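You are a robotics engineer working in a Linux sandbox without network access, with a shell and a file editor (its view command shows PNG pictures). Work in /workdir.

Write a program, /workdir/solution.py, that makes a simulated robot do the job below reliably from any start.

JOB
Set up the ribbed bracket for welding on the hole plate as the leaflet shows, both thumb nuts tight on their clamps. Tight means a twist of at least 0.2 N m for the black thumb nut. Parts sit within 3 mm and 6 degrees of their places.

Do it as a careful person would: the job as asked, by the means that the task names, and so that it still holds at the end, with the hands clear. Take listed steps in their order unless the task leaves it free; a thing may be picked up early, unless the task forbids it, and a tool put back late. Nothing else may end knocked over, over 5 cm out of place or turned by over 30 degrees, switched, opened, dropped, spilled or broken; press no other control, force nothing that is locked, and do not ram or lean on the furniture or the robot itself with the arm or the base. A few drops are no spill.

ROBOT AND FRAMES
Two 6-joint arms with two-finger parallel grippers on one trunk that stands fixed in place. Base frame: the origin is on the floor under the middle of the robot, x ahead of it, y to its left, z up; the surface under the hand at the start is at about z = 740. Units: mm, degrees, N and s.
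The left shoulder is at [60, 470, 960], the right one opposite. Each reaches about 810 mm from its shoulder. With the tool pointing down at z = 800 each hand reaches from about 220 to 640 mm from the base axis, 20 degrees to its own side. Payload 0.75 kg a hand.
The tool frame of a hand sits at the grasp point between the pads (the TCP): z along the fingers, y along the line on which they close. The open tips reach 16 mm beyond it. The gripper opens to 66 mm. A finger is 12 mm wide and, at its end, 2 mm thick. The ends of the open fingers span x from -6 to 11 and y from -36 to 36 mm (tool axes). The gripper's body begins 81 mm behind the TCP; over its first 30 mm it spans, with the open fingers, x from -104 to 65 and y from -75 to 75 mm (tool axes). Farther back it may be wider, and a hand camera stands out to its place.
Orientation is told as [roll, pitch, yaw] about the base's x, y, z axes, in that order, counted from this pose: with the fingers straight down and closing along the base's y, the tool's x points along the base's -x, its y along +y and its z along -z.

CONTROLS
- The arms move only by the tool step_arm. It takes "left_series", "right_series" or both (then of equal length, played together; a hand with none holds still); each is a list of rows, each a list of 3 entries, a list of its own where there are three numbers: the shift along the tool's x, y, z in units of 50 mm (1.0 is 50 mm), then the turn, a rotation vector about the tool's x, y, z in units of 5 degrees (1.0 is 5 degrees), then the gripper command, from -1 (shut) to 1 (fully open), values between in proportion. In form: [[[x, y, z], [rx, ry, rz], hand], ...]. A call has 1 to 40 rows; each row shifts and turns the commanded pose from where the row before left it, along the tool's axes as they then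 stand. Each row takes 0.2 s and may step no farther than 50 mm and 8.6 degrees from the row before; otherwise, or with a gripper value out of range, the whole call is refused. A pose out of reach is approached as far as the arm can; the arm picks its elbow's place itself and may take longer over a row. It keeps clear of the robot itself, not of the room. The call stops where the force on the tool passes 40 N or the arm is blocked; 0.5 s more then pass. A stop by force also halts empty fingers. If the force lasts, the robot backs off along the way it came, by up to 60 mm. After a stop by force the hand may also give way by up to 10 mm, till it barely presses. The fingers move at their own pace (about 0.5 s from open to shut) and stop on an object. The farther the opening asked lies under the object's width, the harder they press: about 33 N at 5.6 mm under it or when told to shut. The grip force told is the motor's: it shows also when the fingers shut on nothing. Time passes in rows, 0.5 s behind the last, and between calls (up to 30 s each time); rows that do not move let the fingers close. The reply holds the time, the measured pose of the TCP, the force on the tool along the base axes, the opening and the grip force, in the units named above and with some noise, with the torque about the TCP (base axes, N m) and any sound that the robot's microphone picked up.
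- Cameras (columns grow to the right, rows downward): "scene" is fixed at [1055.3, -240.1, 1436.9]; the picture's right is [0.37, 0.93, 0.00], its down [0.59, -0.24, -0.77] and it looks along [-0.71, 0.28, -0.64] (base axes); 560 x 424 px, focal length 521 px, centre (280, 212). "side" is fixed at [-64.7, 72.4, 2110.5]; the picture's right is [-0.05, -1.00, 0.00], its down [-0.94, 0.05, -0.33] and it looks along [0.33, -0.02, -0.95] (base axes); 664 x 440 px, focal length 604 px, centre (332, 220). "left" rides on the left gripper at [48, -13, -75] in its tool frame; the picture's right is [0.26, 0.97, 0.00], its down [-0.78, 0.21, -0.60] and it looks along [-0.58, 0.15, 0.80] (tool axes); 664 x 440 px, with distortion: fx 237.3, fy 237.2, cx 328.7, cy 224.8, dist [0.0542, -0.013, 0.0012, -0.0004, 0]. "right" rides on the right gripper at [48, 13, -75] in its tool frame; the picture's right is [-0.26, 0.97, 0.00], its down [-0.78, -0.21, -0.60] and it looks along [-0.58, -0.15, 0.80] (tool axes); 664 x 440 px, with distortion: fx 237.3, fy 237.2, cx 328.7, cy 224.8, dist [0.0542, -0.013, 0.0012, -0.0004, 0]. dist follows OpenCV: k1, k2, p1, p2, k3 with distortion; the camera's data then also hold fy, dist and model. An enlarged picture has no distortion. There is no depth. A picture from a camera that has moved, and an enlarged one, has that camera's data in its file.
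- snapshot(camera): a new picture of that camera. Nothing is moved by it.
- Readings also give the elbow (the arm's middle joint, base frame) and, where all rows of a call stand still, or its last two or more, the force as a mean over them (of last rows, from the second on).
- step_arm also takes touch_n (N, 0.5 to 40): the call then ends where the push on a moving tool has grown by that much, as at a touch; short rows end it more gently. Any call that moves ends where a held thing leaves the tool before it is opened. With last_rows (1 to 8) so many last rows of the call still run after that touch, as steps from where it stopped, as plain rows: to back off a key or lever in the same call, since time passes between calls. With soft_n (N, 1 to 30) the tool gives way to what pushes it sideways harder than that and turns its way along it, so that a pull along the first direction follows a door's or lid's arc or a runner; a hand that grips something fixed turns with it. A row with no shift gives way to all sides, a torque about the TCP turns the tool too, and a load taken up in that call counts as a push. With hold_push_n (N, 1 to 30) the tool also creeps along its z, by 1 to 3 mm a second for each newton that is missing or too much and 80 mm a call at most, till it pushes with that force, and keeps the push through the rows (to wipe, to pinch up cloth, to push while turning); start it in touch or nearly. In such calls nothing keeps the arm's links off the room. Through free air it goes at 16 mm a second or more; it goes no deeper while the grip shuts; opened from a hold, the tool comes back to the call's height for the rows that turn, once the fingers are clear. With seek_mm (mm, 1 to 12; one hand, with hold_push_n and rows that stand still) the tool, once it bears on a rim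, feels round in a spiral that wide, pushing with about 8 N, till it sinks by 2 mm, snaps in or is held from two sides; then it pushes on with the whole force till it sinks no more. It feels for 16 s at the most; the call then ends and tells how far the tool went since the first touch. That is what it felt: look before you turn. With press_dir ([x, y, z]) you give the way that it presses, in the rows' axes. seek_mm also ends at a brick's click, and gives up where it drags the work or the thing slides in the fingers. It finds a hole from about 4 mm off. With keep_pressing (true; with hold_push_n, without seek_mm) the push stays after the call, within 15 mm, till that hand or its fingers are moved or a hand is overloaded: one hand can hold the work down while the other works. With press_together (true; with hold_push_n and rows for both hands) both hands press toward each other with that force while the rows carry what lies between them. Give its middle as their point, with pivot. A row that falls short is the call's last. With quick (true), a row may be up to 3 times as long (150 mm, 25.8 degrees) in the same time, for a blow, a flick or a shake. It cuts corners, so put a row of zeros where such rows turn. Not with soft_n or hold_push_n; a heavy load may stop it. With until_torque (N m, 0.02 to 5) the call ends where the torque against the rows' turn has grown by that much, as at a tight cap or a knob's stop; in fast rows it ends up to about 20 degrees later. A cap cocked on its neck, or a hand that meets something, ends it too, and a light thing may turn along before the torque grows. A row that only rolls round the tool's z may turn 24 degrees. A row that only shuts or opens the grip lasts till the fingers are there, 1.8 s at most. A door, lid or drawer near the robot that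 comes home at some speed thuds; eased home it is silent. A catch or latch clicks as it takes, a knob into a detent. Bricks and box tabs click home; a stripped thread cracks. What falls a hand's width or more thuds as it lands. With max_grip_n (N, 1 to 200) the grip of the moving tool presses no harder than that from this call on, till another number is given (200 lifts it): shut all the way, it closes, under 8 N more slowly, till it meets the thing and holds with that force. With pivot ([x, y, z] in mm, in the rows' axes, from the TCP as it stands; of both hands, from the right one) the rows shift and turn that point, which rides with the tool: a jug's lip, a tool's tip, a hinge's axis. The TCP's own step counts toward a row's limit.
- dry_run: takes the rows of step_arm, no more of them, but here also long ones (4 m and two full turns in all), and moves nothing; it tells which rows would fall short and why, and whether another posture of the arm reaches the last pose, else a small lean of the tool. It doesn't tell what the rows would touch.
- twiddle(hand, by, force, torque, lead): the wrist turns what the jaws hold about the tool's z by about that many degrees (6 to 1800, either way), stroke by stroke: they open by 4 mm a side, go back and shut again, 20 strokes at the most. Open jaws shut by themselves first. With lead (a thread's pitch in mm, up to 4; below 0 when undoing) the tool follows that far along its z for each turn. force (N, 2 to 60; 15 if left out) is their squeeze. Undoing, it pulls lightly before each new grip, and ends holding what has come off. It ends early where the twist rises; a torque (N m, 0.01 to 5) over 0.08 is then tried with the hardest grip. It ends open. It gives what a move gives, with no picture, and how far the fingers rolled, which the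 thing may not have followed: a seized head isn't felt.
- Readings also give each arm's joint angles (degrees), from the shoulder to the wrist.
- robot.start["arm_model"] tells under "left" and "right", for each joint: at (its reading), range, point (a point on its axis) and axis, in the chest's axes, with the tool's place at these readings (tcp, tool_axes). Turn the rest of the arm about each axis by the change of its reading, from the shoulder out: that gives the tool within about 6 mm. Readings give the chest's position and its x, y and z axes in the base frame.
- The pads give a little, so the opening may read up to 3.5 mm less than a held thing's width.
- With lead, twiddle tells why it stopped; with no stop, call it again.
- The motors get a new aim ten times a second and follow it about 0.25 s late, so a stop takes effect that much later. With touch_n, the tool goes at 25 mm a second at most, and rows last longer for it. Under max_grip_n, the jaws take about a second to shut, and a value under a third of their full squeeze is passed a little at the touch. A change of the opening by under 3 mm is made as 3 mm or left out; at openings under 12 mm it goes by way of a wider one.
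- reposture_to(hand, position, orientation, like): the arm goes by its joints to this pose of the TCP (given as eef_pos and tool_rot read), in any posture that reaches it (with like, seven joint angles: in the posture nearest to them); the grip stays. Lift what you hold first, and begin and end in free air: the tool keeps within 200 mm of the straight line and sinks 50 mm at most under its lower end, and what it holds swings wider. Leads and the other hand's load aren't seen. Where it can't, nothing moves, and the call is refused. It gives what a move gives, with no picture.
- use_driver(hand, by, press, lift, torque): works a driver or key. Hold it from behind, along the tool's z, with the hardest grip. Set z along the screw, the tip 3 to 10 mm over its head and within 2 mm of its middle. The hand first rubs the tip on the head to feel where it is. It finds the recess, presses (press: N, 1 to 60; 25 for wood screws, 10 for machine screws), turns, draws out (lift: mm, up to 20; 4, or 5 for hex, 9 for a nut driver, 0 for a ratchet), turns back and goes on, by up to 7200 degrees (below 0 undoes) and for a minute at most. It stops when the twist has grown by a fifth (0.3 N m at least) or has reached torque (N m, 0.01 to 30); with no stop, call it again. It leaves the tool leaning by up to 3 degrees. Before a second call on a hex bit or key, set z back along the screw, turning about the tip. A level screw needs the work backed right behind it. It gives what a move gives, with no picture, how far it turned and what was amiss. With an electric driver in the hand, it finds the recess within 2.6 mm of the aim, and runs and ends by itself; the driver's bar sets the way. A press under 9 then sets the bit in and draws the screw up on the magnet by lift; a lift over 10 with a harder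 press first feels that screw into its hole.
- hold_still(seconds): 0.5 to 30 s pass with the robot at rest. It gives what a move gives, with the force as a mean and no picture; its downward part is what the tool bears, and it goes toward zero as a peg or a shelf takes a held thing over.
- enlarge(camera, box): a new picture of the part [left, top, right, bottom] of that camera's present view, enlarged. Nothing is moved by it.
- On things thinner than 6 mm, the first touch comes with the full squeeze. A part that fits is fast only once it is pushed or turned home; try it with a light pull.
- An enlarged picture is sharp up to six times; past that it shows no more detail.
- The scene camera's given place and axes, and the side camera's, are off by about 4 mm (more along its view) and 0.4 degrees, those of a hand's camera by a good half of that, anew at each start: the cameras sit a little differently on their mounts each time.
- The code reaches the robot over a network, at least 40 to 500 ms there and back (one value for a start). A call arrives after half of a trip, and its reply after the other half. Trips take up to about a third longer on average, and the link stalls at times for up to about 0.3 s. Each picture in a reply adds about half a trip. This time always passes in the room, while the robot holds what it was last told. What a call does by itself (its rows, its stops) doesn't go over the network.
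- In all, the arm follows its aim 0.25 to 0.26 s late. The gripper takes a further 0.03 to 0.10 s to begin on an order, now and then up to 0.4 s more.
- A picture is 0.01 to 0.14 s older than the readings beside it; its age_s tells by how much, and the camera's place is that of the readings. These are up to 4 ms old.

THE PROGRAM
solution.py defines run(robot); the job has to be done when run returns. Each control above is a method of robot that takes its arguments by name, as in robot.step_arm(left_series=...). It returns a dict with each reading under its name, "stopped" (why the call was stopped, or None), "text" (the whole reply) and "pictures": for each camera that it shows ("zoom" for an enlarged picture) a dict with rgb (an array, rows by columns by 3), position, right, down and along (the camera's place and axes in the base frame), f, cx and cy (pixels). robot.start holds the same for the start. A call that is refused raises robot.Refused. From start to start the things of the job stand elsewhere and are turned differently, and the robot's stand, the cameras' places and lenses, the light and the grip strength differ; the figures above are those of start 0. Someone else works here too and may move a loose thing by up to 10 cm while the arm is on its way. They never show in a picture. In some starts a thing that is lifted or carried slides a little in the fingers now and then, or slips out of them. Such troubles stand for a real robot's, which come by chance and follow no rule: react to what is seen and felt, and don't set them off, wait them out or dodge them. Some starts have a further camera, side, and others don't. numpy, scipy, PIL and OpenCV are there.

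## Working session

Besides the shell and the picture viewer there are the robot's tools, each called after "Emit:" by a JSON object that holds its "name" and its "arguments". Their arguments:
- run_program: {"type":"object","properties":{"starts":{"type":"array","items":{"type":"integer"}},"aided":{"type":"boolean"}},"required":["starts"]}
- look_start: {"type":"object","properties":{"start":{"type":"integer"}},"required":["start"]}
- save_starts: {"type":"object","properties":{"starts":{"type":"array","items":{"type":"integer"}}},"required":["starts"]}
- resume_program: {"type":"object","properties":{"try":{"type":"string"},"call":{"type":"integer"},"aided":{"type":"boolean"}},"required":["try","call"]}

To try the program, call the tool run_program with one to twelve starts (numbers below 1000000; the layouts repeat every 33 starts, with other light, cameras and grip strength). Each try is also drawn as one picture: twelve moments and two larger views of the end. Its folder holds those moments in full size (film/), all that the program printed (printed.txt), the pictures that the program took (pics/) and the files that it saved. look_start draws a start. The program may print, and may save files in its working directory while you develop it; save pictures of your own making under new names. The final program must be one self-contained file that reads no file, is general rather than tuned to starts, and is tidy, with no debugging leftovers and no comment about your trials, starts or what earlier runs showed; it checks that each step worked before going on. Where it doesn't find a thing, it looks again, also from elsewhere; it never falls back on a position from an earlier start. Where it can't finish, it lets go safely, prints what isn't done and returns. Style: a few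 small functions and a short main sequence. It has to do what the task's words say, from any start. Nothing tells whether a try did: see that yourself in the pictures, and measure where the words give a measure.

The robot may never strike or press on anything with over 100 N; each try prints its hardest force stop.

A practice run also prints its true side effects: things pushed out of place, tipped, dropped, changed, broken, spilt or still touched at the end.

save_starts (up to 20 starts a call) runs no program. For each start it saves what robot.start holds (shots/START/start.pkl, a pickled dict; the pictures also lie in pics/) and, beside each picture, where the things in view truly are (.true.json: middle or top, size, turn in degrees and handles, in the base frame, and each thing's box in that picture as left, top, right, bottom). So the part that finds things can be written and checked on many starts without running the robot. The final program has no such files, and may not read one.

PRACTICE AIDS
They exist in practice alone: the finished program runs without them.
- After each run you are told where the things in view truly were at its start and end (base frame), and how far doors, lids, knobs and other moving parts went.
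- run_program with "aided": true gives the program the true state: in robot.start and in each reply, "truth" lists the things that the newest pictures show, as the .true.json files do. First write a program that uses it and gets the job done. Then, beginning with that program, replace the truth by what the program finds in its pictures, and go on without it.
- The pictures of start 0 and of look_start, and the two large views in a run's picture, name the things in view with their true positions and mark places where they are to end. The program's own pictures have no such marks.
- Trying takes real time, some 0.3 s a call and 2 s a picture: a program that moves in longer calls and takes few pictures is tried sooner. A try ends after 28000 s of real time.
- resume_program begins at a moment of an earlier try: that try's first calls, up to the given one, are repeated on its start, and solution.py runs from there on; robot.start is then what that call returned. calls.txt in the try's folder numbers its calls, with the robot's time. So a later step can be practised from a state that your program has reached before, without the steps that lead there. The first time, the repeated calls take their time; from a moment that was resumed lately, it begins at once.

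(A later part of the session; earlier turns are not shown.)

```bash
cd /workdir && cat src/h_job.py
```

```text
# ---------------------------------------------------------------- picking up

def surroundings(kind, poses, margin):
    """Points around a part in each of the poses, for a picture to take in."""
    corners = np.vstack([apply(pose, kind.shape.corners) for pose in poses])
    return np.vstack([corners + (x, y, 0) for x, y in outline(2 * margin, 2 * margin)])


def look_closely(cell, arm, part):
    """How a lying part has to be moved to where the hand's camera sees it; a part that is not there is lost."""
    kind = part.kind
    view = cell.look(arm, surroundings(kind, [part.pose], 22))
    for sideways in (3, 9):
        spread = resting_doubt(kind, part.pose, sideways)
        spread[2, 2] += 2
        found = fit(view, [part.body], part.middle, spread, cell.bodies(part))
        note("close", kind.name, found, view, [part.body], cell.bodies(part))  #D
        if found.score > 0.45 and found.count > 40:
            part.pose = found.motion @ part.pose
            return found.motion
    if part is not arm.other.part:
        cell.phantoms.setdefault(kind, []).append(part.body)
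        part.pose = None
    raise Mishap(f"the {kind.name} is not where it was seen")


def take_hold(cell, arm, part, grasp, tool):
    """Bring the open hand over a part, look, go down and close on it."""
    arm.opening = OPEN
    cell.travel(arm, shift(0, 0, HOVER) @ tool, polite=part is arm.other.part)
    for _ in range(3):
        before, tool = tool, look_closely(cell, arm, part) @ tool
        if norm(gap(before, tool)) < 7:
            break
        arm.move(shift(0, 0, HOVER) @ tool)
    if not np.isfinite(tool_costs(arm, tool[None], grasp.opening, None)[0]):
        raise Mishap(f"the {part.kind.name} has to be taken in another way")
    arm.opening = grasp.opening
    clearance = apply(part.pose, part.kind.shape.corners)[:, 2].max() - apply(tool, TIP)[2] + 6
    arm.settle(shift(0, 0, clearance) @ tool, 0.8, TIP[None])
    if arm.settle(tool, 0.8, TIP[None], tries=3, free=False) > 2.5:
        raise Mishap(f"the fingers do not get down to the {part.kind.name}")
    arm.grip(0)
    note("gripped", arm.name, arm.width, grasp.width, gap(tool, arm.pose))  #D
    if not -5 < arm.width - grasp.width < 2:
        arm.grip(grasp.opening)
        raise Mishap(f"the fingers missed the {part.kind.name}")
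    arm.part, arm.grasp, arm.hold = part, grasp, inv(arm.pose) @ part.pose
    arm.hold[1, 3] -= gap(SAME, inv(arm.pose) @ tool)[1]


def let_go(arm):
    """Leave the held part where it is."""
    part, arm.load = arm.part, 0.0
    arm.relax()
    part.pose = arm.pose @ arm.hold
    arm.part = None
    arm.grip(arm.grasp.opening)


def pick_up(cell, arm, part, grasp, tool):
    take_hold(cell, arm, part, grasp, tool)
    if part is arm.other.part:
        arm.load = part.kind.mass
        arm.relax()
        let_go(arm.other)
        arm.other.move(shift(0, 0, HOVER) @ arm.other.pose, free=False)
        cell.park(arm.other)
    else:
        start, arm.load = arm.pose, part.kind.mass
        arm.move(shift(0, 0, 35) @ start, 10, free=False)
    watch(cell, arm)


# ---------------------------------------------------------------- putting down and fitting

def nearest_twin(kind, place, pose):
    """Of the poses that count as the place, the one nearest to the given pose."""
    twin = min(place @ kind.turns, key=lambda twin: norm(gap(twin, pose)[3:]))
    return twin @ turn(2, gap(SAME, inv(twin) @ pose)[5]) if spins_freely(kind, twin) else twin


def misfit(kind, pose, place):
    """How far a part's corners are from where they are in the place: sideways, and in height."""
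    offsets = abs(apply(pose, kind.shape.corners) - apply(nearest_twin(kind, place, pose), kind.shape.corners))
    return norm(offsets[:, :2], axis=1).max(), offsets[:, 2].max()


def watch(cell, arm, place=None, helper=None):
    """Measure how the part sits in the hand; near its place, the cameras are first set right on the fixture."""
    part, views = arm.part, []
    kind, fixture = part.kind, cell.fixture(part)
    for eye in filter(None, (arm, helper)):
        pose = arm.pose @ arm.hold
        view = cell.look(eye, surroundings(kind, [pose], 12) if place is None else surroundings(kind, [pose, place], 50 - kind.shape.radius / 3))
        if place is None or eye.register(view, fixture, [(kind.shape, pose)]) or eye is arm:
            views.append(view)
    body = kind.shape, arm.pose @ arm.hold
    for spread in doubt((2, 0.6, 2), (1.5, 4, 1.5), arm.pose), doubt((7, 1, 7), (3, 15, 3), arm.pose):
        fits = [fit(view, [body], arm.pose[:3, 3], spread, fixture) for view in views]
        for f, view in zip(fits, views):  #D
            note("held", kind.name, f, view, [body], fixture)  #D
        fits = [f for f in fits if f.score > 0.42]
        if fits:
            arm.hold = inv(arm.pose) @ fused(fits).motion @ body[1]
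            return True
    return False


def call_helper(cell, arm, place):
    """Bring the idle hand to where its camera sees the held part and its place from the side; None if it cannot."""
    kind, helper = arm.part.kind, arm.other
    target, own = apply(arm.pose @ arm.hold, kind.shape.middle), (arm.pose @ arm.mount)[:3, 2]
    centres = arm.balls(arm.q)[0][11:18] - target

    def dislike(rays, q):
        hidden = (angle(-rays[:, None], unit(centres[1:])) < 28).any(1)
        return abs(angle(rays, -UP) - 58) / 8 + abs(angle(rays, own) - 80) / 20 + 5 * hidden
    tool = cell.viewpoint(helper, (target + place[:3, 3]) / 2, (300, 360, 420), dislike)
    if tool is not None:
        cell.travel(helper, tool, polite=True)
        return helper


def hold_at(arm, place, height, within, **options):
    """Bring the held part to a height over its place; tells by how much that fails."""
    kind = arm.part.kind
    tool = shift(0, 0, height) @ nearest_twin(kind, place, arm.pose @ arm.hold) @ inv(arm.hold)
    return arm.settle(tool, within, apply(arm.hold, kind.shape.corners), **options)


def line_up(cell, arm, place, height, helper):
    """Hold the part right over its place, as the cameras see it."""
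    kind = arm.part.kind
    for _ in range(4):
        hold_at(arm, place, height, 0.5 * kind.play)
        seen = watch(cell, arm, place, helper)
        sideways, upward = misfit(kind, arm.pose @ arm.hold, shift(0, 0, height) @ place)
        note("lined", kind.name, height, sideways, upward)  #D
        if seen and sideways < kind.play and upward < 1.5:
            return
    if not seen:
        raise Mishap(f"the {kind.name} is not to be seen in the hand")


def release_height(cell, arm, place):
    """How far over its place the part has to be let go for the fingertips to stay clear."""
    part = arm.part
    tool = nearest_twin(part.kind, place, arm.pose @ arm.hold) @ inv(arm.hold)
    tips = apply(tool, gripper_skin(arm.grasp.width)[SKIN[:, 2] > 0])
    return float(np.clip((cell.relief(part).height(tips) + 0.5 - tips[:, 2]).max(), 0, part.kind.drop))


def insert(cell, arm, place, helper):
    """Lower the part into its place; tells whether it went in."""
    kind, end = arm.part.kind, release_height(cell, arm, place)
    first = max(kind.entry - 4, end)
    for height in np.linspace(first, end, int(np.ceil((first - end) / 12)) + 1):
        hold_at(arm, place, height - 1, 0.0, tries=1, free=False)
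        over = (arm.pose @ arm.hold)[2, 3] - nearest_twin(kind, place, arm.pose @ arm.hold)[2, 3]
        note("insert", kind.name, height, over, arm.force, misfit(kind, arm.pose @ arm.hold, shift(0, 0, over) @ place))  #D
        if over > height + 2.5:
            return False
    arm.order([arm.neutral(arm.q, press=4)] * 3)
    note("pressed", (arm.pose @ arm.hold)[2, 3] - place[2, 3], arm.force)  #D
    arm.relax()
    watch(cell, arm, place, helper)
    sideways, upward = misfit(kind, arm.pose @ arm.hold, shift(0, 0, end / 2) @ place)
    note("inserted", kind.name, sideways, upward, end)  #D
    return upward < 2 + end / 2 and sideways < 3


def confirm(cell, arm, part, place):
    """Look at a part that has been let go, and note that it sits in its place."""
    kind, others = part.kind, cell.fixture(part)
    body = kind.shape, nearest_twin(kind, place, part.pose)
    view = cell.look(arm, surroundings(kind, [place], 50 - kind.shape.radius / 3))
    arm.register(view, others, [body])
    found = fit(view, [body], apply(place, kind.shape.middle), doubt((1, 1, 2), (1.5, 1.5, 0.01 if spins_freely(kind, place) else 2)), others)
    note("confirm", kind.name, found, view, [body], others)  #D
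    part.pose = found.motion @ body[1]
    note("confirmed", kind.name, misfit(kind, part.pose, place))  #D
    if found.score < 0.4 or max(misfit(kind, part.pose, place)) > 2.5:
        raise Mishap(f"the {kind.name} does not sit in its place")
    part.place = place


def fit_in(cell, arm, place, tool):
    part, kind = arm.part, arm.part.kind
    cell.travel(arm, shift(0, 0, kind.entry + 12) @ tool)
    helper = call_helper(cell, arm, place)
    watch(cell, arm, place, helper)
    for _ in range(4):
        line_up(cell, arm, place, kind.entry + 3, helper)
        if kind is NUT:
            screw_on(cell, arm, place)
            break
        if insert(cell, arm, place, helper):
            let_go(arm)
            break
        hold_at(arm, place, kind.entry + 6, 0.0, tries=1, free=False)
    else:
        raise Mishap(f"the {kind.name} does not go in")
    arm.move(shift(0, 0, HOVER) @ arm.pose, 15, free=False)
    arm.grip(OPEN)
    confirm(cell, arm, part, place)


def set_down(cell, arm, tool):
    cell.travel(arm, shift(0, 0, 25) @ tool)
    arm.move(shift(0, 0, -2) @ tool, 5, free=False)
    arm.order([arm.neutral(arm.q, press=3)] * 3)
    let_go(arm)
    arm.move(shift(0, 0, HOVER) @ arm.pose, 15, free=False)


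def screw_on(cell, arm, place):
    hold_at(arm, place, NUT.entry - 3, 0.0, tries=1, free=False)
    note("nut", (arm.pose @ arm.hold)[2, 3] - place[2, 3], arm.force)  #D
    checkpoint(cell, "nut")  #D
    for _ in range(3):
        reply = cell.robot.twiddle(hand=arm.name, by=1800, force=15, torque=0.3, lead=1.25)
        say(reply["text"])  #D
        arm.read(reply)
        if reply["stopped"]:
            break
    arm.part.pose, arm.part, arm.load, arm.in_step, arm.command, arm.opening = place, None, 0.0, False, arm.reading, 40


# ---------------------------------------------------------------- the job

SEARCH_ORDER = (WEB, RIB, FOOT, TOP, COPPER, CLAMP, PIN, NUT, BOSS)


def survey(cell):
    views = []
    for arm in cell.arms:
        views += survey_views(cell, arm)
        cell.park(arm)
    for apart in (True, False):
        for kind in SEARCH_ORDER:
            identify(cell, kind, views, TABLE_AREA, apart)
    note("found", [(p.kind.name, None if p.pose is None else p.middle.round().tolist()) for p in cell.parts])  #D


def advance(cell, part, place):
    """Take the part one leg further on its way to its place."""
    holder = next((arm for arm in cell.arms if arm.part is part), None)
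    if not holder:
        leg, tool = plan_pick(cell, part, place, cell.arms)
        note("plan", part.kind.name, leg.cost, leg.arm and (leg.arm.name, leg.then, leg.grasp.point, leg.grasp.width, angle(tool[:3, 2], -UP), angle(leg.end[:3, 2], -UP)))  #D
        if not np.isfinite(leg.cost):
            raise Mishap(f"no hand can take the {part.kind.name}")
        return pick_up(cell, leg.arm, part, leg.grasp, tool)
    leg = best_leg(cell, part, place, [(holder, [holder.grasp.slipped(inv(holder.hold))], np.zeros(1))])
    note("leg", part.kind.name, leg.cost, leg.then)  #D
    if not np.isfinite(leg.cost):
        raise Mishap(f"the {part.kind.name} cannot be brought to its place")
    if leg.then == "fit":
        fit_in(cell, holder, place, leg.end)
    elif leg.then == "set down":
        set_down(cell, holder, leg.end)
    else:
        cell.travel(holder, leg.end)
        part.pose = holder.pose @ holder.hold
        leg, tool = plan_pick(cell, part, place, [holder.other], side=1)
        pick_up(cell, holder.other, part, leg.grasp, tool)


def install(cell, kind, place):
    """Get a part of the kind into the place, whatever happens on the way."""
    part = min((part for part in cell.parts if part.kind is kind and part.place is None),
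               key=lambda part: np.inf if part.pose is None else part.middle[1])
    while part.place is None:
        advance(cell, part, place)


def run(robot):
    cell = Cell(robot) if not resuming(robot) else restore(robot)  #D
    if not resuming(robot):  #D
        wake_up(cell)
        for arm in cell.arms:
            calibrate(cell, arm)
            cell.park(arm)
        survey(cell)
    for kind, places in LEAFLET:
        for place in places:
            if any(part.kind is kind and part.place is not None and np.allclose(part.place, place) for part in cell.parts):  #D
                continue  #D
            checkpoint(cell, kind.name)  #D
            install(cell, kind, place)
    for arm in cell.arms:
        cell.park(arm)
```

```bash
cd /workdir && ls runs runs/019_0 | head -60; cat runs/019_0/log.txt | sed -n 1,400p | cut -c1-200 | tail -130
```

```text
runs:
002_start0
004_start0
005_start0
006_start0
007_start10
008_start0
008_start33
008_start66
009_start0
010_start0
011_start0
012_start0
012_start1
012_start14
013_start0
013_start14
014_start0
015_start0
016_start0
016_start1
017_start0
018_start0
018_start1
018_start10
018_start12
018_start14
018_start3
018_start5
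018_start7
018_start8
018_start9
019_start0
020_start0
020_start5ls: cannot access 'runs/019_0': No such file or directory
cat: runs/019_0/log.txt: No such file or directory
```

View /workdir/start0/pics/000_scene.png

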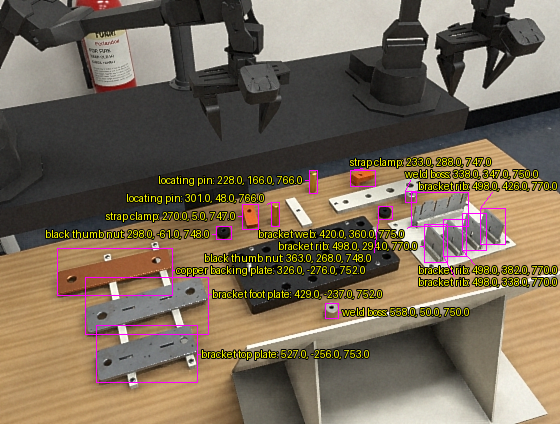

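```bash
cd /workdir && ls runs/019_start0; grep -v option runs/019_start0/log.txt | cut -c1-170 | sed -n 1,260p
```

```text
calls.txt
film
film.png
log.txt
ov
pics
printed.txt
replies.pkl
solution.py
state_137.1.pkl
state_223.8.pkl
state_279.9.pkl
state_411.7.pkl
trace.pkl
[3 t2 cpu1] fingertips left #1 score 0.92 n184 [-0.76 -0.29  0.13  0.16  0.14 -0.18]
[6 t6 cpu1] fingertips right #2 score 0.87 n184 [-3.44 -0.44  2.75  0.06  0.07  0.18]
[7 t6 cpu2] station  #3 score 0.64 n1200 [-6.74  4.18 -7.88 -0.1  -0.52 -3.84]
[9 t12 cpu3] register left #4 score 0.66 n1200 [-8.84 -7.42  1.74 -1.39  2.24  1.57]
[11 t17 cpu3] register left #5 score 0.64 n1200 [-1.49  1.84  0.95  0.03  0.48  0.07]
[13 t22 cpu3] register left #6 score 0.66 n1200 [ 0.52 -1.02  0.58  0.02  0.2   0.16]
[16 t33 cpu4] register left #7 score 0.69 n1200 [-0.98 -2.28  0.53  0.07  0.3  -0.04]
[18 t38 cpu4] register left #8 score 0.70 n1200 [ 1.18  1.2   0.61  0.12 -0.24  0.2 ]
[20 t44 cpu5] register left #9 score 0.68 n950 [-0.18 -1.29  0.17 -0.17  0.1  -0.11]
[23 t54 cpu5] register right #10 score 0.61 n1200 [-2.95 -3.45 -2.3  -0.57  1.04  0.34]
[25 t57 cpu5] register right #11 score 0.60 n1200 [ 0.15 -2.41 -2.15  0.24  0.14 -0.  ]
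[27 t61 cpu6] register right #12 score 0.55 n1200 [-1.37 -2.   -2.54 -0.44  0.5  -0.2 ]
[30 t72 cpu6] register right #13 score 0.63 n1200 [ 0.52  1.31 -0.23 -0.17 -0.08  0.4 ]
[32 t76 cpu7] register right #14 score 0.59 n1086 [-0.15 -1.07 -0.4  -0.14 -0.09 -0.04]
[34 t81 cpu7] register right #15 score 0.57 n952 [0.21 0.22 0.39 0.23 0.07 0.12]
[61 t137 cpu41] found [('locating pin', [-139.0, -22.0, 2.0]), ('locating pin', [-212.0, 95.0, 1.0]), ('copper plate', [-115.0, -346.0, -10.0]), ('foot plate', [-12.0, -3
[61 t137 cpu41] CHECKPOINT locating pin call 61
[61 t137 cpu41] plan locating pin 0.23 ('right', 'fit', array([ 0.,  0., 40.]), 16, np.float64(9.889068268517601), np.float64(10.000000000000012))
[63 t172 cpu41] close locating pin #16 score 0.79 n178 [ 0.19  0.05 -2.33 -0.31 -0.18 -0.  ]
[63 t172 cpu41] settle right 0 12.66 [  2.33  -1.26 -25.32  -0.48  -0.17  -0.13]
[64 t175 cpu41] settle right 1 2.95 [ 1.58  2.36  1.07  0.3  -0.27 -0.05]
[65 t177 cpu41] settle right 2 0.61 [-0.02  0.55  0.76  0.2   0.13 -0.16]
[65 t177 cpu41] settle right 0 10.60 [ -0.02   0.55 -21.19   0.2    0.13  -0.16]
[66 t179 cpu41] settle right 1 1.64 [ 0.65  1.48  2.51  0.09 -0.09  0.17]
[67 t181 cpu41] settle right 2 1.43 [ 0.75  1.18  2.41  0.09 -0.09  0.17]
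[68 t183 cpu41] settle right 3 1.20 [ 0.05 -1.11 -0.68 -0.31  0.01  0.21]
[69 t184 cpu41] gripped right 14.80 16 [ 0.05  1.01  0.58  0.31 -0.01 -0.21]
[71 t186 cpu41] held locating pin #17 score 0.79 n114 [-0.05  0.15  0.58 -0.88  0.06  0.42]
[71 t186 cpu42] leg locating pin 0.14 fit
[74 t195 cpu42] register right #18 score 0.67 n685 [-0.82 -0.6  -0.85 -0.05 -0.05 -0.03]
[75 t195 cpu42] register left #19 score 0.69 n716 [-0.17 -0.15 -0.47 -0.01 -0.11  0.05]
[75 t195 cpu42] held locating pin #20 score 0.77 n113 [ 0.2   0.15 -0.05  0.92 -1.21  0.12]
[75 t195 cpu42] held locating pin #21 score 0.79 n82 [ 0.34  0.09 -0.53 -1.58  0.42 -0.05]
[75 t195 cpu42] settle right 0 5.37 [ -0.74   0.47 -10.69  -0.33   0.07   0.  ]
[76 t198 cpu42] settle right 1 1.64 [-1.04  1.14 -0.12  0.09  0.06 -0.06]
[77 t200 cpu42] settle right 2 1.01 [-0.43 -0.76  0.6  -0.2  -0.07 -0.01]
[78 t202 cpu42] settle right 3 1.16 [-0.24  0.93  2.18  0.23 -0.08 -0.06]
[79 t203 cpu42] settle right 4 1.30 [-1.03 -0.47  0.59 -0.13  0.14 -0.08]
[80 t205 cpu42] settle right 5 0.66 [ 0.26  0.15 -1.31 -0.06 -0.07  0.01]
[81 t206 cpu42] settle right 6 1.04 [-0.32 -0.66 -1.6  -0.34  0.07 -0.02]
[82 t206 cpu43] register right #22 score 0.66 n617 [ 0.01  0.12 -0.06  0.03 -0.04  0.01]
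[83 t206 cpu43] register left #23 score 0.68 n701 [-0.09 -0.17 -0.09 -0.05 -0.03 -0.02]
[83 t206 cpu43] held locating pin #24 score 0.71 n111 [-0.33 -0.25  0.39 -0.01  0.23  0.3 ]
[83 t206 cpu43] held locating pin #25 score 0.73 n81 [ 0.38  0.19 -1.33 -1.69  0.72 -0.11]
[83 t206 cpu43] lined locating pin 28 0.92 1.35
[83 t206 cpu43] settle right 0 4.67 [-0.57 -0.72 -9.26 -0.03 -0.6   0.  ]
[84 t210 cpu43] settle right 1 0.95 [ 0.16  0.33  1.89  0.1  -0.04  0.15]
[84 t210 cpu43] insert locating pin 21.00 18.11 [ 7.9  8.6 -3. ] (np.float64(0.4588294300951382), np.float64(0.015184942176354355))
[84 t210 cpu43] settle right 0 4.31 [ 0.16  0.32 -8.61  0.1  -0.04  0.  ]
[85 t212 cpu43] settle right 1 0.40 [ 0.17  0.09  0.79  0.02 -0.12  0.16]
[85 t212 cpu43] insert locating pin 10.50 8.72 [ 8.2  9.2 -1.4] (np.float64(0.3015015973401089), np.float64(0.016497192948335737))
[85 t212 cpu43] settle right 0 4.87 [ 0.17  0.09 -9.71  0.02 -0.12  0.  ]
[86 t214 cpu43] settle right 1 1.67 [ 0.09  0.06 -3.33  0.02  0.02  0.  ]
[86 t214 cpu43] insert locating pin 0.00 2.33 [-12.9 -15.8   0.1] (np.float64(0.10800701547886772), np.float64(0.004164923609614846))
[87 t216 cpu43] pressed 0.63 [8.5 9.5 1.4]
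[89 t216 cpu43] register right #26 score 0.67 n456 [-0.12 -0.13  0.    0.08 -0.04  0.07]
[90 t216 cpu43] register left #27 score 0.68 n661 [ 0.02  0.01  0.11 -0.04 -0.05 -0.03]
[90 t216 cpu43] held locating pin #28 score 0.81 n58 [-0.73 -0.64  0.91  0.86 -0.52 -0.01]
[90 t216 cpu43] held locating pin #29 score 0.77 n14 [-0.63 -0.55 -0.03  0.87 -1.15 -0.04]
[90 t216 cpu43] inserted locating pin 0.88 1.91 0.00
[95 t224 cpu44] register right #30 score 0.68 n720 [ 0.15  0.29  0.53  0.05 -0.04 -0.02]
[95 t224 cpu44] confirm locating pin #31 score 0.73 n118 [ 0.13  0.19 -0.69 -0.22  0.31  0.  ]
[95 t224 cpu44] confirmed locating pin (np.float64(0.3920891570746526), np.float64(0.7468415166793925))
[95 t224 cpu44] CHECKPOINT locating pin call 95
[95 t224 cpu44] plan locating pin 0.00 ('left', 'fit', array([ 0.,  0., 40.]), 16, np.float64(0.185392553217095), np.float64(0.0))
[97 t229 cpu44] close locating pin #32 score 0.83 n172 [ 0.84 -0.64  0.73 -0.07  0.02  0.  ]
[97 t229 cpu44] settle left 0 10.24 [ -0.13   0.1  -20.49  -0.22   0.04  -0.24]
[98 t232 cpu44] settle left 1 1.61 [ 1.16 -0.96  1.   -0.26 -0.27 -0.02]
[99 t234 cpu44] settle left 2 1.80 [-0.09  1.75 -0.57  0.22 -0.06  0.17]
[100 t235 cpu44] settle left 3 0.73 [-0.39  0.57  0.1   0.13  0.04 -0.12]
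[100 t235 cpu44] settle left 0 10.96 [ -0.39   0.57 -21.92   0.13   0.04  -0.12]
[101 t238 cpu44] settle left 1 0.72 [ 0.39 -0.54  0.92 -0.21 -0.08 -0.1 ]
[102 t239 cpu44] gripped left 14.80 16 [-0.9   0.15 -0.84  0.11  0.18  0.01]
[104 t241 cpu44] held locating pin #33 score 0.87 n113 [-0.37  0.19  0.45 -0.77 -0.05  0.32]
[104 t241 cpu44] leg locating pin 0.00 fit
[108 t256 cpu45] register left #34 score 0.69 n545 [ 0.03  0.13 -0.59 -0.03  0.15 -0.01]
[109 t256 cpu45] register right #35 score 0.60 n738 [-0.83  0.73 -0.08 -0.02 -0.19 -0.16]
[109 t256 cpu45] held locating pin #36 score 0.77 n99 [ 0.18 -0.05 -0.22  0.33 -0.05  0.13]
[109 t256 cpu45] held locating pin #37 score 0.68 n80 [-0.71  0.01  0.07  0.44 -1.17 -0.01]
[109 t256 cpu45] settle left 0 6.74 [ -2.22   0.03 -13.41  -0.19   0.71  -0.  ]
[110 t260 cpu45] settle left 1 1.07 [ 0.16  1.02 -0.15  0.05  0.09  0.05]
[111 t261 cpu45] settle left 2 0.84 [ 0.65  0.4  -0.15 -0.04 -0.12  0.04]
[112 t263 cpu45] settle left 3 0.57 [ 0.16 -0.49  0.63 -0.05 -0.02  0.05]
[113 t263 cpu45] register left #38 score 0.74 n501 [-0.19  0.1   0.02 -0.03  0.06 -0.07]
[114 t263 cpu46] register right #39 score 0.63 n717 [ 0.3  -0.06 -0.27 -0.06 -0.07 -0.04]
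[114 t263 cpu46] held locating pin #40 score 0.67 n103 [-1.04 -0.32  1.65 -1.63  2.33  0.15]
[114 t263 cpu46] held locating pin #41 score 0.66 n81 [ 0.39  0.1  -0.55  0.45  0.86  0.07]
[114 t263 cpu46] lined locating pin 28 0.97 1.37
[114 t263 cpu46] settle left 0 3.55 [-0.3  -0.45 -6.8   0.87 -1.36  0.  ]
[115 t266 cpu46] settle left 1 0.80 [ 0.32  0.61 -0.4   0.07 -0.07  0.28]
[115 t266 cpu46] insert locating pin 21.00 20.40 [ 6.7 -6.2 -0.6] (np.float64(0.7620747313345347), np.float64(0.013957145981756014))
[115 t266 cpu46] settle left 0 5.46 [  0.32   0.6  -10.9    0.07  -0.07   0.  ]
[116 t268 cpu46] settle left 1 1.07 [ 0.26  0.95 -1.21  0.08  0.01  0.15]
[116 t268 cpu46] insert locating pin 10.50 10.71 [-0.5  0.1 -1.1] (np.float64(1.0478872202943634), np.float64(0.011950464570652741))
[116 t268 cpu46] settle left 0 5.86 [  0.26   0.94 -11.71   0.08   0.01   0.  ]
[117 t270 cpu46] settle left 1 0.97 [ 0.3   0.89 -0.84  0.   -0.02  0.25]
[117 t270 cpu46] insert locating pin 0.00 -0.16 [ 0.4 -0.3 -1.3] (np.float64(0.9355489496283952), np.float64(0.002924161001523373))
[118 t272 cpu46] pressed -0.17 [ 6.8 -5.6  2.7]
[120 t273 cpu46] register left #42 score 0.71 n412 [ 0.03 -0.38  0.05 -0.03  0.01  0.03]
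[121 t273 cpu46] register right #43 score 0.64 n617 [-0.09 -0.07  0.14 -0.01 -0.02  0.03]
[121 t273 cpu46] held locating pin #44 score 0.80 n56 [-0.53 -0.08  0.54  0.49  0.55  0.07]
[121 t273 cpu46] held locating pin #45 score 0.54 n12 [-1.05 -0.02 -0.05  0.17 -2.72 -0.05]
[121 t273 cpu46] inserted locating pin 0.79 0.15 0.00
[126 t280 cpu47] register left #46 score 0.76 n599 [0.04 0.11 0.19 0.04 0.03 0.  ]
[126 t280 cpu47] confirm locating pin #47 score 0.83 n114 [ 0.28  0.09  0.8   0.32 -0.43  0.  ]
[126 t280 cpu47] confirmed locating pin (np.float64(0.528726935866575), np.float64(0.8747089238219701))
[126 t280 cpu47] CHECKPOINT copper plate call 126
[126 t280 cpu47] plan copper plate 3.23 ('right', 'fit', array([7., 0., 2.]), 56, np.float64(29.48419262415637), np.float64(29.99999999999998))
[128 t289 cpu47] close copper plate #48 score 0.75 n465 [ 0.75  1.08 -1.99 -0.52 -0.37 -0.04]
[128 t289 cpu47] settle right 0 17.51 [  1.65   0.94 -35.07  -0.33  -0.49   0.27]
[129 t292 cpu47] settle right 1 0.52 [-0.31  0.44  1.    0.05 -0.11  0.17]
[129 t292 cpu47] settle right 0 4.79 [-0.31  0.44 -9.56  0.05 -0.11  0.17]
[130 t294 cpu47] settle right 1 0.77 [-0.42 -0.64  0.83  0.04  0.06 -0.04]
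[131 t296 cpu47] gripped right 55.80 56 [ 0.32  0.73 -0.83  0.06  0.03  0.09]
[133 t298 cpu47] held copper plate #49 score 0.73 n310 [ 0.2   1.15 -0.59 -0.29 -0.54  0.01]
[133 t298 cpu47] leg copper plate 2.10 fit
[137 t315 cpu48] register right #50 score 0.63 n632 [ 0.11 -0.4  -0.72 -0.12  0.14 -0.04]
[138 t315 cpu48] register left #51 score 0.66 n859 [ 0.32  0.41  0.85 -0.05 -0.16  0.1 ]
[138 t315 cpu48] held copper plate #52 score 0.75 n303 [-0.01  0.47  0.56 -0.37  0.    0.06]
[138 t315 cpu48] held copper plate #53 score 0.71 n474 [ 0.28  0.54  0.19 -0.26 -0.17  0.01]
[138 t315 cpu48] settle right 0 9.24 [  0.11  -2.66 -17.08  -0.52   0.8   -0.15]
[139 t319 cpu48] settle right 1 1.68 [ 0.85 -0.38 -3.   -0.11  0.29 -0.18]
[140 t321 cpu48] settle right 2 2.54 [-1.64 -0.39 -2.5  -0.21  0.38  0.37]
[141 t323 cpu48] settle right 3 1.82 [-1.35 -0.89 -1.59 -0.2   0.21  0.08]
[142 t324 cpu48] settle right 4 0.89 [-0.45  0.41  0.4   0.1   0.12 -0.18]
[143 t326 cpu48] settle right 5 2.60 [ 1.85  1.12  2.1   0.21 -0.4  -0.18]
[144 t328 cpu48] settle right 6 1.20 [-1.04 -0.29 -0.7  -0.11  0.38 -0.03]
[145 t328 cpu48] register right #54 score 0.59 n677 [-0.05  0.01 -0.06  0.    0.03  0.1 ]
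[146 t328 cpu49] register left #55 score 0.70 n690 [ 0.23 -0.15 -0.03  0.01  0.01  0.05]
[146 t328 cpu49] held copper plate #56 score 0.78 n302 [ 0.11  0.56  0.28 -0.29  0.08  0.07]
[146 t328 cpu49] held copper plate #57 score 0.71 n456 [ 0.34  0.34 -0.18 -0.08  0.12 -0.17]
[146 t328 cpu49] lined copper plate 30 1.31 0.98
[146 t328 cpu49] settle right 0 1.31 [-1.14 -0.41 -0.78 -0.05  0.21  0.03]
[147 t331 cpu49] settle right 1 1.29 [-0.63 -1.01 -0.46 -0.35  0.12 -0.03]
[148 t332 cpu49] settle right 2 0.81 [-0.54  0.39  0.52  0.05  0.21 -0.08]
[149 t334 cpu49] settle right 3 0.47 [ 0.15 -0.2  -0.07  0.06 -0.04 -0.12]
[150 t334 cpu49] register right #58 score 0.60 n632 [0.12 0.24 0.07 0.02 0.03 0.01]
[151 t334 cpu49] register left #59 score 0.69 n689 [ 0.19 -0.49 -0.13 -0.06  0.   -0.02]
[151 t334 cpu49] held copper plate #60 score 0.79 n303 [ 0.01  0.43  0.28 -0.24 -0.12  0.07]
[151 t334 cpu49] held copper plate #61 score 0.71 n439 [ 0.22  0.05 -0.21  0.05  0.02  0.07]
[151 t334 cpu50] lined copper plate 30 0.57 0.23
[151 t334 cpu50] settle right 0 4.10 [ 0.26 -0.   -8.02  0.11 -0.07 -0.14]
[152 t337 cpu50] settle right 1 1.61 [-0.91 -1.02 -3.02 -0.1   0.01  0.1 ]
[152 t337 cpu50] insert copper plate 23.00 25.05 [9.6 8.3 0.6] (np.float64(1.5569192103138276), np.float64(0.17920655835663624))
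[152 t337 cpu50] settle right 0 6.23 [ -0.91  -1.02 -12.25  -0.1    0.01   0.1 ]
[153 t340 cpu50] settle right 1 6.68 [ -1.18  -1.42 -12.13  -0.6   -0.     0.09]
[153 t340 cpu50] insert copper plate 13.77 25.07 [6.2 4.2 6.6] (np.float64(2.0814977067576708), np.float64(1.0495252638855987))
[153 t340 cpu50] settle right 0 4.49 [-1.18 -1.42  8.1  -0.6  -0.    0.09]
[154 t342 cpu50] settle right 1 3.24 [ 0.64  1.8   5.27  0.51 -0.41  0.06]
[154 t342 cpu50] settle right 0 2.08 [ 0.64  1.8   2.27  0.51 -0.41  0.06]
[155 t344 cpu50] settle right 1 1.24 [ 0.76 -0.31  1.18  0.1  -0.24  0.25]
[156 t345 cpu50] settle right 2 1.03 [-0.63 -0.31 -0.31  0.    0.18 -0.19]
[157 t347 cpu50] settle right 3 0.56 [ 0.06  0.49  0.88  0.1  -0.07 -0.05]
[158 t348 cpu50] settle right 4 0.94 [-0.23  0.49  0.48  0.   -0.07  0.25]
[159 t350 cpu50] settle right 5 0.77 [-0.23  0.49  0.68  0.   -0.07  0.15]
[160 t351 cpu50] settle right 6 0.90 [ 0.45  0.2  -0.32  0.2   0.02 -0.19]
[161 t351 cpu50] register right #62 score 0.60 n630 [ 0.06 -0.02  0.01 -0.03  0.01 -0.  ]
[162 t351 cpu50] register left #63 score 0.69 n685 [-0.1   0.09 -0.19  0.04  0.06  0.  ]
[162 t351 cpu50] held copper plate #64 score 0.79 n308 [-0.    0.63  0.41 -0.81 -0.2   0.05]
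[162 t351 cpu50] held copper plate #65 score 0.70 n445 [ 0.16  0.43  0.04 -0.58 -0.07 -0.08]
[162 t351 cpu50] lined copper plate 30 0.90 1.67
[162 t351 cpu50] settle right 0 0.90 [ 0.5  -0.09 -0.52  0.77  0.07 -0.2 ]
[163 t354 cpu50] settle right 1 2.18 [ 1.56  0.82  2.21  0.18 -0.38 -0.17]
[164 t356 cpu50] settle right 2 1.53 [-0.74 -0.79 -1.39 -0.13 -0.04  0.24]
[165 t358 cpu50] settle right 3 1.51 [-0.35 -1.28 -2.48 -0.23 -0.04 -0.16]
[166 t359 cpu50] settle right 4 1.33 [-0.94 -0.4  -0.2  -0.03  0.14  0.14]
[167 t361 cpu50] settle right 5 1.34 [-0.63 -0.89 -0.58 -0.23  0.13 -0.16]
[168 t363 cpu50] settle right 6 1.28 [0.37 1.1  2.19 0.17 0.05 0.08]
[169 t363 cpu50] register right #66 score 0.60 n642 [-0.11 -0.03  0.06 -0.05  0.02 -0.03]
[170 t363 cpu51] register left #67 score 0.69 n697 [ 0.    0.18  0.05  0.02 -0.    0.05]
[170 t363 cpu51] held copper plate #68 score 0.81 n305 [ 0.01  0.45  0.24 -0.28 -0.18  0.07]
[170 t363 cpu51] held copper plate #69 score 0.69 n422 [ 0.17 -0.25 -0.24  0.15  0.03  0.15]
[170 t363 cpu51] lined copper plate 30 1.29 2.59
[170 t363 cpu51] settle right 0 1.30 [0.25 1.22 2.34 0.12 0.03 0.04]
[171 t366 cpu51] settle right 1 1.40 [ 0.24  1.32  1.34  0.12 -0.14  0.04]
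[172 t367 cpu51] settle right 2 0.67 [ 0.04  0.62  0.35  0.02  0.03 -0.06]
[173 t369 cpu51] settle right 3 1.11 [ 0.53  0.83  0.45  0.13 -0.14 -0.06]
[174 t370 cpu51] settle right 4 1.58 [-0.96  0.11  0.04 -0.08  0.11  0.29]
[175 t372 cpu51] settle right 5 1.01 [-0.19 -0.47 -1.94  0.03 -0.06 -0.1 ]
[176 t373 cpu51] settle right 6 0.56 [-0.06 -0.18 -0.74 -0.18 -0.06  0.09]
[177 t373 cpu51] register right #70 score 0.60 n660 [-0.19 -0.11 -0.    0.    0.03 -0.  ]
[178 t373 cpu51] register left #71 score 0.71 n692 [-0.01  0.01 -0.01  0.01  0.01  0.01]
[178 t373 cpu51] held copper plate #72 score 0.81 n309 [ 0.04  0.59  0.24 -0.33 -0.08  0.06]
[178 t373 cpu51] held copper plate #73 score 0.70 n448 [ 0.28  0.41 -0.11 -0.07 -0.17 -0.09]
[178 t373 cpu52] lined copper plate 30 0.70 1.07
[178 t373 cpu52] settle right 0 4.54 [-0.23 -0.51 -8.85 -0.1   0.07  0.08]
[179 t377 cpu52] settle right 1 0.74 [-0.1   0.67  0.23  0.2   0.07 -0.03]
[179 t377 cpu52] insert copper plate 23.00 21.71 [-7.3 -6.5 -4.8] (np.float64(0.7398117835086547), np.float64(0.3775878150890257))
[179 t377 cpu52] settle right 0 4.63 [-0.1   0.67 -8.94  0.2   0.07 -0.03]
[180 t379 cpu52] settle right 1 0.73 [-0.26  0.45  1.25  0.1  -0.03  0.11]
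[180 t379 cpu52] insert copper plate 13.83 11.56 [10.1 11.2 -6.3] (np.float64(0.6913102170897782), np.float64(0.17909467382571798))
[180 t379 cpu52] settle right 0 4.04 [-0.26  0.45 -7.93  0.1  -0.03  0.11]
[181 t381 cpu52] settle right 1 0.86 [-0.32 -0.57 -1.43 -0.11  0.14 -0.1 ]
[181 t381 cpu52] insert copper plate 4.66 5.12 [-1.9 -2.1 -3.5] (np.float64(0.8075279759147868), np.float64(0.25003258210281487))
[182 t383 cpu52] pressed 5.02 [ 8.   7.5 -1.3]
[184 t384 cpu52] register right #74 score 0.59 n486 [-0.48 -0.33 -0.04 -0.15  0.08 -0.05]
[185 t384 cpu52] register left #75 score 0.70 n757 [ 0.02  0.06 -0.17  0.01  0.08  0.04]
[185 t384 cpu52] held copper plate #76 score 0.88 n254 [ 0.01  0.52  0.27 -0.26 -0.17  0.08]
[185 t384 cpu52] held copper plate #77 score 0.82 n282 [ 0.26  0.34 -0.18 -0.09 -0.82 -0.26]
[185 t384 cpu52] inserted copper plate 0.80 4.57 4.66
[185 t384 cpu52] settle right 0 13.54 [-0.29 -0.39 26.63 -0.15  0.49 -0.17]
[186 t388 cpu52] settle right 1 1.48 [-1.31 -0.51  2.89 -0.03  0.07  0.02]
[186 t388 cpu52] settle right 0 1.46 [-1.31 -0.51 -0.11 -0.03  0.07  0.02]
[187 t389 cpu52] settle right 1 1.16 [ 0.29  0.89  1.59  0.17 -0.19 -0.14]
[188 t391 cpu52] settle right 2 2.05 [-1.71  0.38  0.87  0.17  0.25  0.12]
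[189 t392 cpu52] settle right 3 0.55 [-0.01 -0.51 -0.21 -0.03 -0.18  0.06]
[190 t394 cpu52] settle right 4 0.40 [-0.   -0.21 -0.71 -0.03  0.07 -0.09]
[191 t394 cpu52] register right #78 score 0.60 n607 [ 0.58  0.4  -0.    0.1  -0.06  0.02]
[192 t394 cpu53] register left #79 score 0.70 n686 [ 0.09 -0.07  0.1   0.02 -0.01 -0.01]
[192 t394 cpu53] held copper plate #80 score 0.79 n309 [ 0.07  0.24  0.02 -0.26  0.57  0.01]
[192 t394 cpu53] held copper plate #81 score 0.70 n441 [ 0.28  0.03 -0.2  -0.01  0.77 -0.22]
[192 t394 cpu53] lined copper plate 30 0.62 1.14
[192 t394 cpu53] settle right 0 4.57 [ 0.39  0.23 -8.69  0.04 -0.8  -0.01]
[193 t397 cpu53] settle right 1 0.49 [-0.14 -0.02  0.68 -0.17 -0.12 -0.13]
[193 t397 cpu53] insert copper plate 23.00 21.37 [ 5.2  6.1 -6.4] (np.float64(0.32944958752674885), np.float64(0.35650044960353))
[193 t397 cpu53] settle right 0 4.42 [-0.14 -0.02 -8.44 -0.17 -0.12 -0.13]
[194 t400 cpu53] settle right 1 1.13 [ 0.39  1.05  0.23  0.02 -0.03  0.01]
[194 t400 cpu53] insert copper plate 13.89 12.65 [ 0.6  1.5 -5. ] (np.float64(1.1340601504780627), np.float64(0.04414849671952226))
[194 t400 cpu53] settle right 0 4.46 [ 0.39  1.05 -8.88  0.02 -0.03  0.01]
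[195 t402 cpu53] settle right 1 0.87 [-0.09 -0.18 -1.5  -0.09  0.13 -0.1 ]
[195 t402 cpu53] insert copper plate 4.78 5.30 [-4.  -2.7 -4.8] (np.float64(0.3525731339680009), np.float64(0.21574309146072324))
[196 t403 cpu53] pressed 5.22 [ 3.8  4.4 -1.5]
[198 t404 cpu53] register right #82 score 0.63 n462 [-0.04 -0.1   0.15 -0.15  0.05  0.03]
[199 t404 cpu53] register left #83 score 0.72 n759 [ 0.08  0.07 -0.12  0.02  0.06  0.03]
[199 t404 cpu53] held copper plate #84 score 0.88 n253 [-0.01  0.7   0.21 -0.36 -0.34  0.09]
[199 t404 cpu54] held copper plate #85 score 0.81 n283 [ 0.3   0.44 -0.19 -0.21 -0.81 -0.18]
[199 t404 cpu54] inserted copper plate 0.81 3.71 4.78
[204 t412 cpu54] register right #86 score 0.58 n940 [ 0.5   0.24  0.16  0.08 -0.11 -0.01]
[204 t412 cpu54] confirm copper plate #87 score 0.90 n361 [-0.39  0.25  0.49 -0.23  0.21  0.04]
[204 t412 cpu54] confirmed copper plate (np.float64(0.5419761290071723), np.float64(0.9803540707863532))
[204 t412 cpu54] CHECKPOINT foot plate call 204
[204 t412 cpu54] plan foot plate 2.53 ('right', 'fit', array([0. , 0. , 2.5]), 56, np.float64(29.822507482573428), np.float64(29.99999999999998))
[206 t416 cpu54] close foot plate #88 score 0.67 n644 [ 1.1   0.39  1.26  0.36 -0.35 -0.21]
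[206 t416 cpu54] settle right 0 18.24 [ -0.43   2.35 -36.5    0.16  -0.1   -0.11]
[207 t419 cpu54] settle right 1 2.56 [ 0.93  0.19  5.08  0.28 -0.54 -0.02]
[208 t421 cpu54] settle right 2 0.54 [-0.15 -0.51 -0.09 -0.02  0.06 -0.07]
[208 t421 cpu54] settle right 0 6.02 [ -0.15  -0.51 -12.04  -0.02   0.06  -0.07]
[209 t423 cpu54] settle right 1 1.94 [ 1.45  0.41  3.88  0.05 -0.55 -0.03]
[210 t425 cpu54] settle right 2 0.56 [ 0.05  0.52  0.29  0.16 -0.2  -0.03]
[211 t427 cpu54] gripped right 55.80 56 [ 0.35 -0.42  0.   -0.16  0.11  0.18]
[213 t430 cpu54] held foot plate #89 score 0.63 n504 [-0.21  0.22 -0.14  0.01  0.3   0.07]
[213 t430 cpu54] leg foot plate 1.27 fit
[216 t436 cpu55] register right #90 score 0.64 n601 [-0.2   0.17 -0.31  0.06  0.06  0.03]
[217 t436 cpu55] register left #91 score 0.55 n903 [-0.06  0.01 -0.21  0.02  0.05  0.  ]
[217 t436 cpu55] held foot plate #92 score 0.68 n501 [ 0.15  0.3   0.5  -0.21  0.37  0.12]
[217 t436 cpu55] held foot plate #93 score 0.72 n511 [ 0.14 -0.02  0.27 -0.1   0.08  0.01]
[217 t436 cpu55] settle right 0 5.61 [  3.43  -3.61 -10.93  -0.15   0.    -0.3 ]
[218 t439 cpu55] settle right 1 1.87 [ 0.41  0.14  3.45 -0.16  0.08  0.31]
[219 t441 cpu55] settle right 2 1.13 [-0.02 -0.95 -0.34 -0.25 -0.    0.17]
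[220 t443 cpu55] settle right 3 0.50 [-0.33 -0.04 -0.85  0.05  0.17 -0.02]
[221 t443 cpu56] register right #94 score 0.62 n668 [ 0.09 -0.05  0.02 -0.01 -0.   -0.  ]
[222 t443 cpu56] register left #95 score 0.55 n828 [-0.    0.03  0.03  0.03  0.01  0.01]
[222 t443 cpu56] held foot plate #96 score 0.68 n502 [ 0.09  0.22  0.07 -0.14  0.29  0.04]
[222 t443 cpu56] held foot plate #97 score 0.71 n478 [ 0.36 -0.01 -0.17  0.04  0.15  0.01]
[222 t443 cpu56] lined foot plate 26 0.37 0.91
[222 t443 cpu56] settle right 0 4.46 [-0.32 -0.09 -8.84  0.04 -0.04 -0.02]
[223 t446 cpu56] settle right 1 0.98 [ 0.52  0.68  1.15  0.13 -0.21  0.06]
[223 t446 cpu56] insert foot plate 19.00 16.83 [-3.2 -3.  -5.2] (np.float64(0.9828899538047344), np.float64(0.32890095508616213))
[223 t446 cpu56] settle right 0 3.83 [ 0.52  0.68 -7.35  0.13 -0.21  0.06]
[224 t448 cpu56] settle right 1 1.40 [-0.65 -0.26  2.73  0.03  0.04  0.1 ]
```

```bash
cd /workdir && cat exp/ik.py; for f in tmp/k3.py tmp/k4.py tmp/k5.py; do echo "## $f"; cat $f; done; cat rp.py
```

```text
def both(cell, targets, still=0):
    series = {}
    for arm, poses in zip(cell.arms, targets):
        rows = []
        for pose in poses:
            step, arm.command = gap(SAME, inv(arm.command) @ pose), pose
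            rows.append([(step[:3] / 50).tolist(), (step[3:] / 5).tolist(), 1.0])
        series[arm.name + "_series"] = rows + [[[0, 0, 0], [0, 0, 0], 1.0]] * still
    return cell.arms[0].call("step_arm", **series)


def run(robot):
    cell = Cell(robot)
    Q = [np.array([-10., -25, 45, 10, 50, 20]), np.array([10., -45, 80, -20, 55, -30])]
    for arm, q in zip(cell.arms, Q):
        arm.reposture(q + [0, -25, 10, 0, 0, 0])
        arm.follow(paced(np.array([arm.q, q - [0, 8, 0, 0, 0, 0]]), 20), False)
    homes = [a.command for a in cell.arms]
    rng = np.random.default_rng(int(robot.start["left_eef_pos"][0] * 10))
    out, off = [], np.zeros(6)
    for i in range(130):
        size = rng.choice([0.15, 0.4, 1, 2.5])
        kind = rng.choice(3)
        d = rng.normal(size=6) * size * np.r_[[kind != 1] * 3, [0.2 * (kind != 0)] * 3]
        if norm(off[:3] + d[:3]) > 5: d[:3] *= -1
        if norm(off[3:] + d[3:]) > 1: d[3:] *= -1
        off = off + d
        r = both(cell, [[motion(off, h[:3, 3]) @ h] for h in homes], 6)
        out.append(dict(cmd=[a.command for a in cell.arms], q=[a.q for a in cell.arms], r={k: v for k, v in r.items() if k != "pictures"}))
    pickle.dump(out, open("ik.pkl", "wb"))
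## tmp/k3.py
import sys; sys.path.insert(0,'/workdir/tmp')
exec(open('/workdir/tmp/k1.py').read().split("if __name__")[0])
def qj(r,h):
    a=np.array(r[h+'_joint angles']); s=-1 if h=='left' else 1
    return np.array([s*a[0],a[1]-78.8,a[3]-11.2,s*a[4],a[5],s*a[6]])
R=[r for n,a,r in replies('019_0') if 'left_tool_rot' in r]
for h,side in (('left',1),('right',-1)):
    sh=shift(60,470*side,960); E=[];F=[];G=[]
    for r in R:
        T=inv(sh)@frame(Rotation.from_euler('xyz',r[h+'_tool_rot'],degrees=True).as_matrix(),r[h+'_eef_pos'])@DOWN
        el=np.array(r[h+'_elbow'])-sh[:3,3]; w=(T@inv(HAND))[:3,3]; q=qj(r,h)
        E.append(joints_for(T)-q); F.append([norm(el),norm(w-el),np.degrees(np.arctan2(el[1],el[0]))-q[0],-np.degrees(np.arctan2(el[2],np.hypot(*el[:2])))-q[1],np.cross(el,w)[2]/np.hypot(*el[:2])]); G.append(gap(chain(q)[6],T))
    np.set_printoptions(precision=3)
    print(h,'ik-told',np.mean(E,0),np.std(E,0)); print(' elbow',np.mean(F,0),np.std(F,0)); print(' fk',np.mean(G,0),np.std(G,0))
# idle arm: readings over time
for r in R[-16:]: print(r['left_eef_pos'],r['left_tool_rot'],r['left_elbow'],r['left_joint angles'])
## tmp/k4.py
import sys; sys.path.insert(0,'/workdir/tmp')
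exec(open('/workdir/tmp/k1.py').read().split("if __name__")[0])
def qj(r,h):
    a=np.array(r[h+'_joint angles']); s=-1 if h=='left' else 1
    return np.array([s*a[0],a[1]-78.775,a[3]-11.25,s*a[4],a[5],s*a[6]])
def J_(q): # mm and deg per deg
    J=jac(q).copy(); J[:3]*=1000*np.pi/180; return J
def fine(run,k):
    D=pickle.load(open(rdir(run)+'/ik.pkl','rb')); h=('left','right')[k]
    C,qc,q,_=data(run,k); out=[]
    for e,x in zip(D,q):
        J=J_(x); W=np.diag([1/.08]*3+[1/.035]*3); A=J.T@W@W@J
        out.append(x+np.linalg.solve(A+np.eye(6)/.035**2,(qj(e['r'],h)-x)/.035**2))
    return qc,np.array(out)
SETS=[fine(r,k) for r in('020_0','020_5') for k in(0,1)]
JS=[np.array([J_(x) for x in qc]) for qc,q in SETS]
def aims(qc,Js,tp,tr,lam,w,mode,iters=20):
    a=qc[0].copy(); out=[a.copy()]; Wt=np.r_[1,1,1,w,w,w]
    for i in range(1,len(qc)):
        J=Js[i]; Jw=J*Wt[:,None]; P=Jw.T@inv(Jw@Jw.T+lam**2*np.eye(6))
        for t in (.5,1,1,1):
            c=qc[i-1]+t*(qc[i]-qc[i-1])
            for _ in range(iters):
                e=J@(c-a)
                if (norm(e[:3])<tp and norm(e[3:])<tr) if mode==0 else norm(e*Wt)<tp: break
                a=a+P@(e*Wt)
        out.append(a.copy())
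    return np.array(out)
def score(A,q,show=False):
    res=[]
    for j in range(6):
        best=[]
        bands=np.array([0,.05,.1,.15,.2,.3,.4,.55,.7,.9,1.1])[:,None]; creeps=np.array([0,.08,.16,.3])[None]
        x=np.full((11,4),A[0,j]); X=[]
        for a in A[:,j]:
            x=np.clip(x,a-bands,a+bands); x=x+(a-x)*creeps; X.append(x)
        E=(np.array(X)-q[:,j,None,None])[5:]; s=E.std(0); b=np.unravel_index(s.argmin(),s.shape); res.append((s.min(),bands[b[0],0],creeps[0,b[1]]))
    return np.array(res)
def total(*p):
    return np.mean([score(aims(qc,Js,*p),q)[:,0] for (qc,q),Js in zip(SETS,JS)],0)
if __name__=='__main__':
    np.set_printoptions(precision=3)
    print('exact',total(0.001,0.001,.01,5,0,2))
    for tp in(.5,1,1.5,2):
        for tr in(.2,.29,.4,.57):
            print(tp,tr,total(tp,tr,.01,5,0))
    for tp in(.5,1,1.5,2):
        for w in(1.7,3.5,5.2,8.7): print('comb',tp,w,total(tp,0,.01,w,1))
## tmp/k5.py
import sys; sys.path.insert(0,'/workdir/tmp')
exec(open('/workdir/tmp/k4.py').read().split("SETS=")[0])
rec=pickle.load(open('tmp/ramp.pkl','rb')); f=lambda a:' '.join('%5.2f'%x for x in a)
h='left'; sh=shift(60,470,960); prev=None
for e in rec:
    r=e['r']; C=inv(sh)@e['cmd'][h]; qc=joints_for(C)
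    x=joints_for(inv(sh)@frame(Rotation.from_euler('xyz',r[h+'_tool_rot'],degrees=True).as_matrix(),r[h+'_eef_pos'])@DOWN)
    J=J_(x); W=np.diag([1/.08]*3+[1/.035]*3); q=x+np.linalg.solve(J.T@W@W@J+np.eye(6)/.035**2,(qj(r,h)-x)/.035**2)
    if prev is not None:
        s=gap(prev[2],C); print('%4.1f %4.2f'%(norm(s[:3]),norm(s[3:])),'| dc',f(qc-prev[0]),'| dq',f(q-prev[1]),'| e',f(q-qc))
    prev=qc,q,C
print(q)
"""Helpers to read a try's records."""
import pickle,glob,cv2,numpy as np,sys
np.set_printoptions(precision=2,suppress=True,linewidth=220)
def rdir(n): return '/workdir/runs/'+n.replace('_','_start')
def replies(n,pics=False):
    out=[]
    with open(rdir(n)+'/replies.pkl','rb') as f:
        while True:
            try: name,args,r=pickle.load(f)
            except Exception: break
            if pics:
                for p in r['pictures'].values(): p['rgb']=cv2.imdecode(p['rgb'],1)
            out.append((name,args,r))
    return out
def load_src(g,extra=()):
    for f in sorted(glob.glob('/workdir/src/*.py'))+list(extra): exec(compile(open(f).read(),f,'exec'),g)
```

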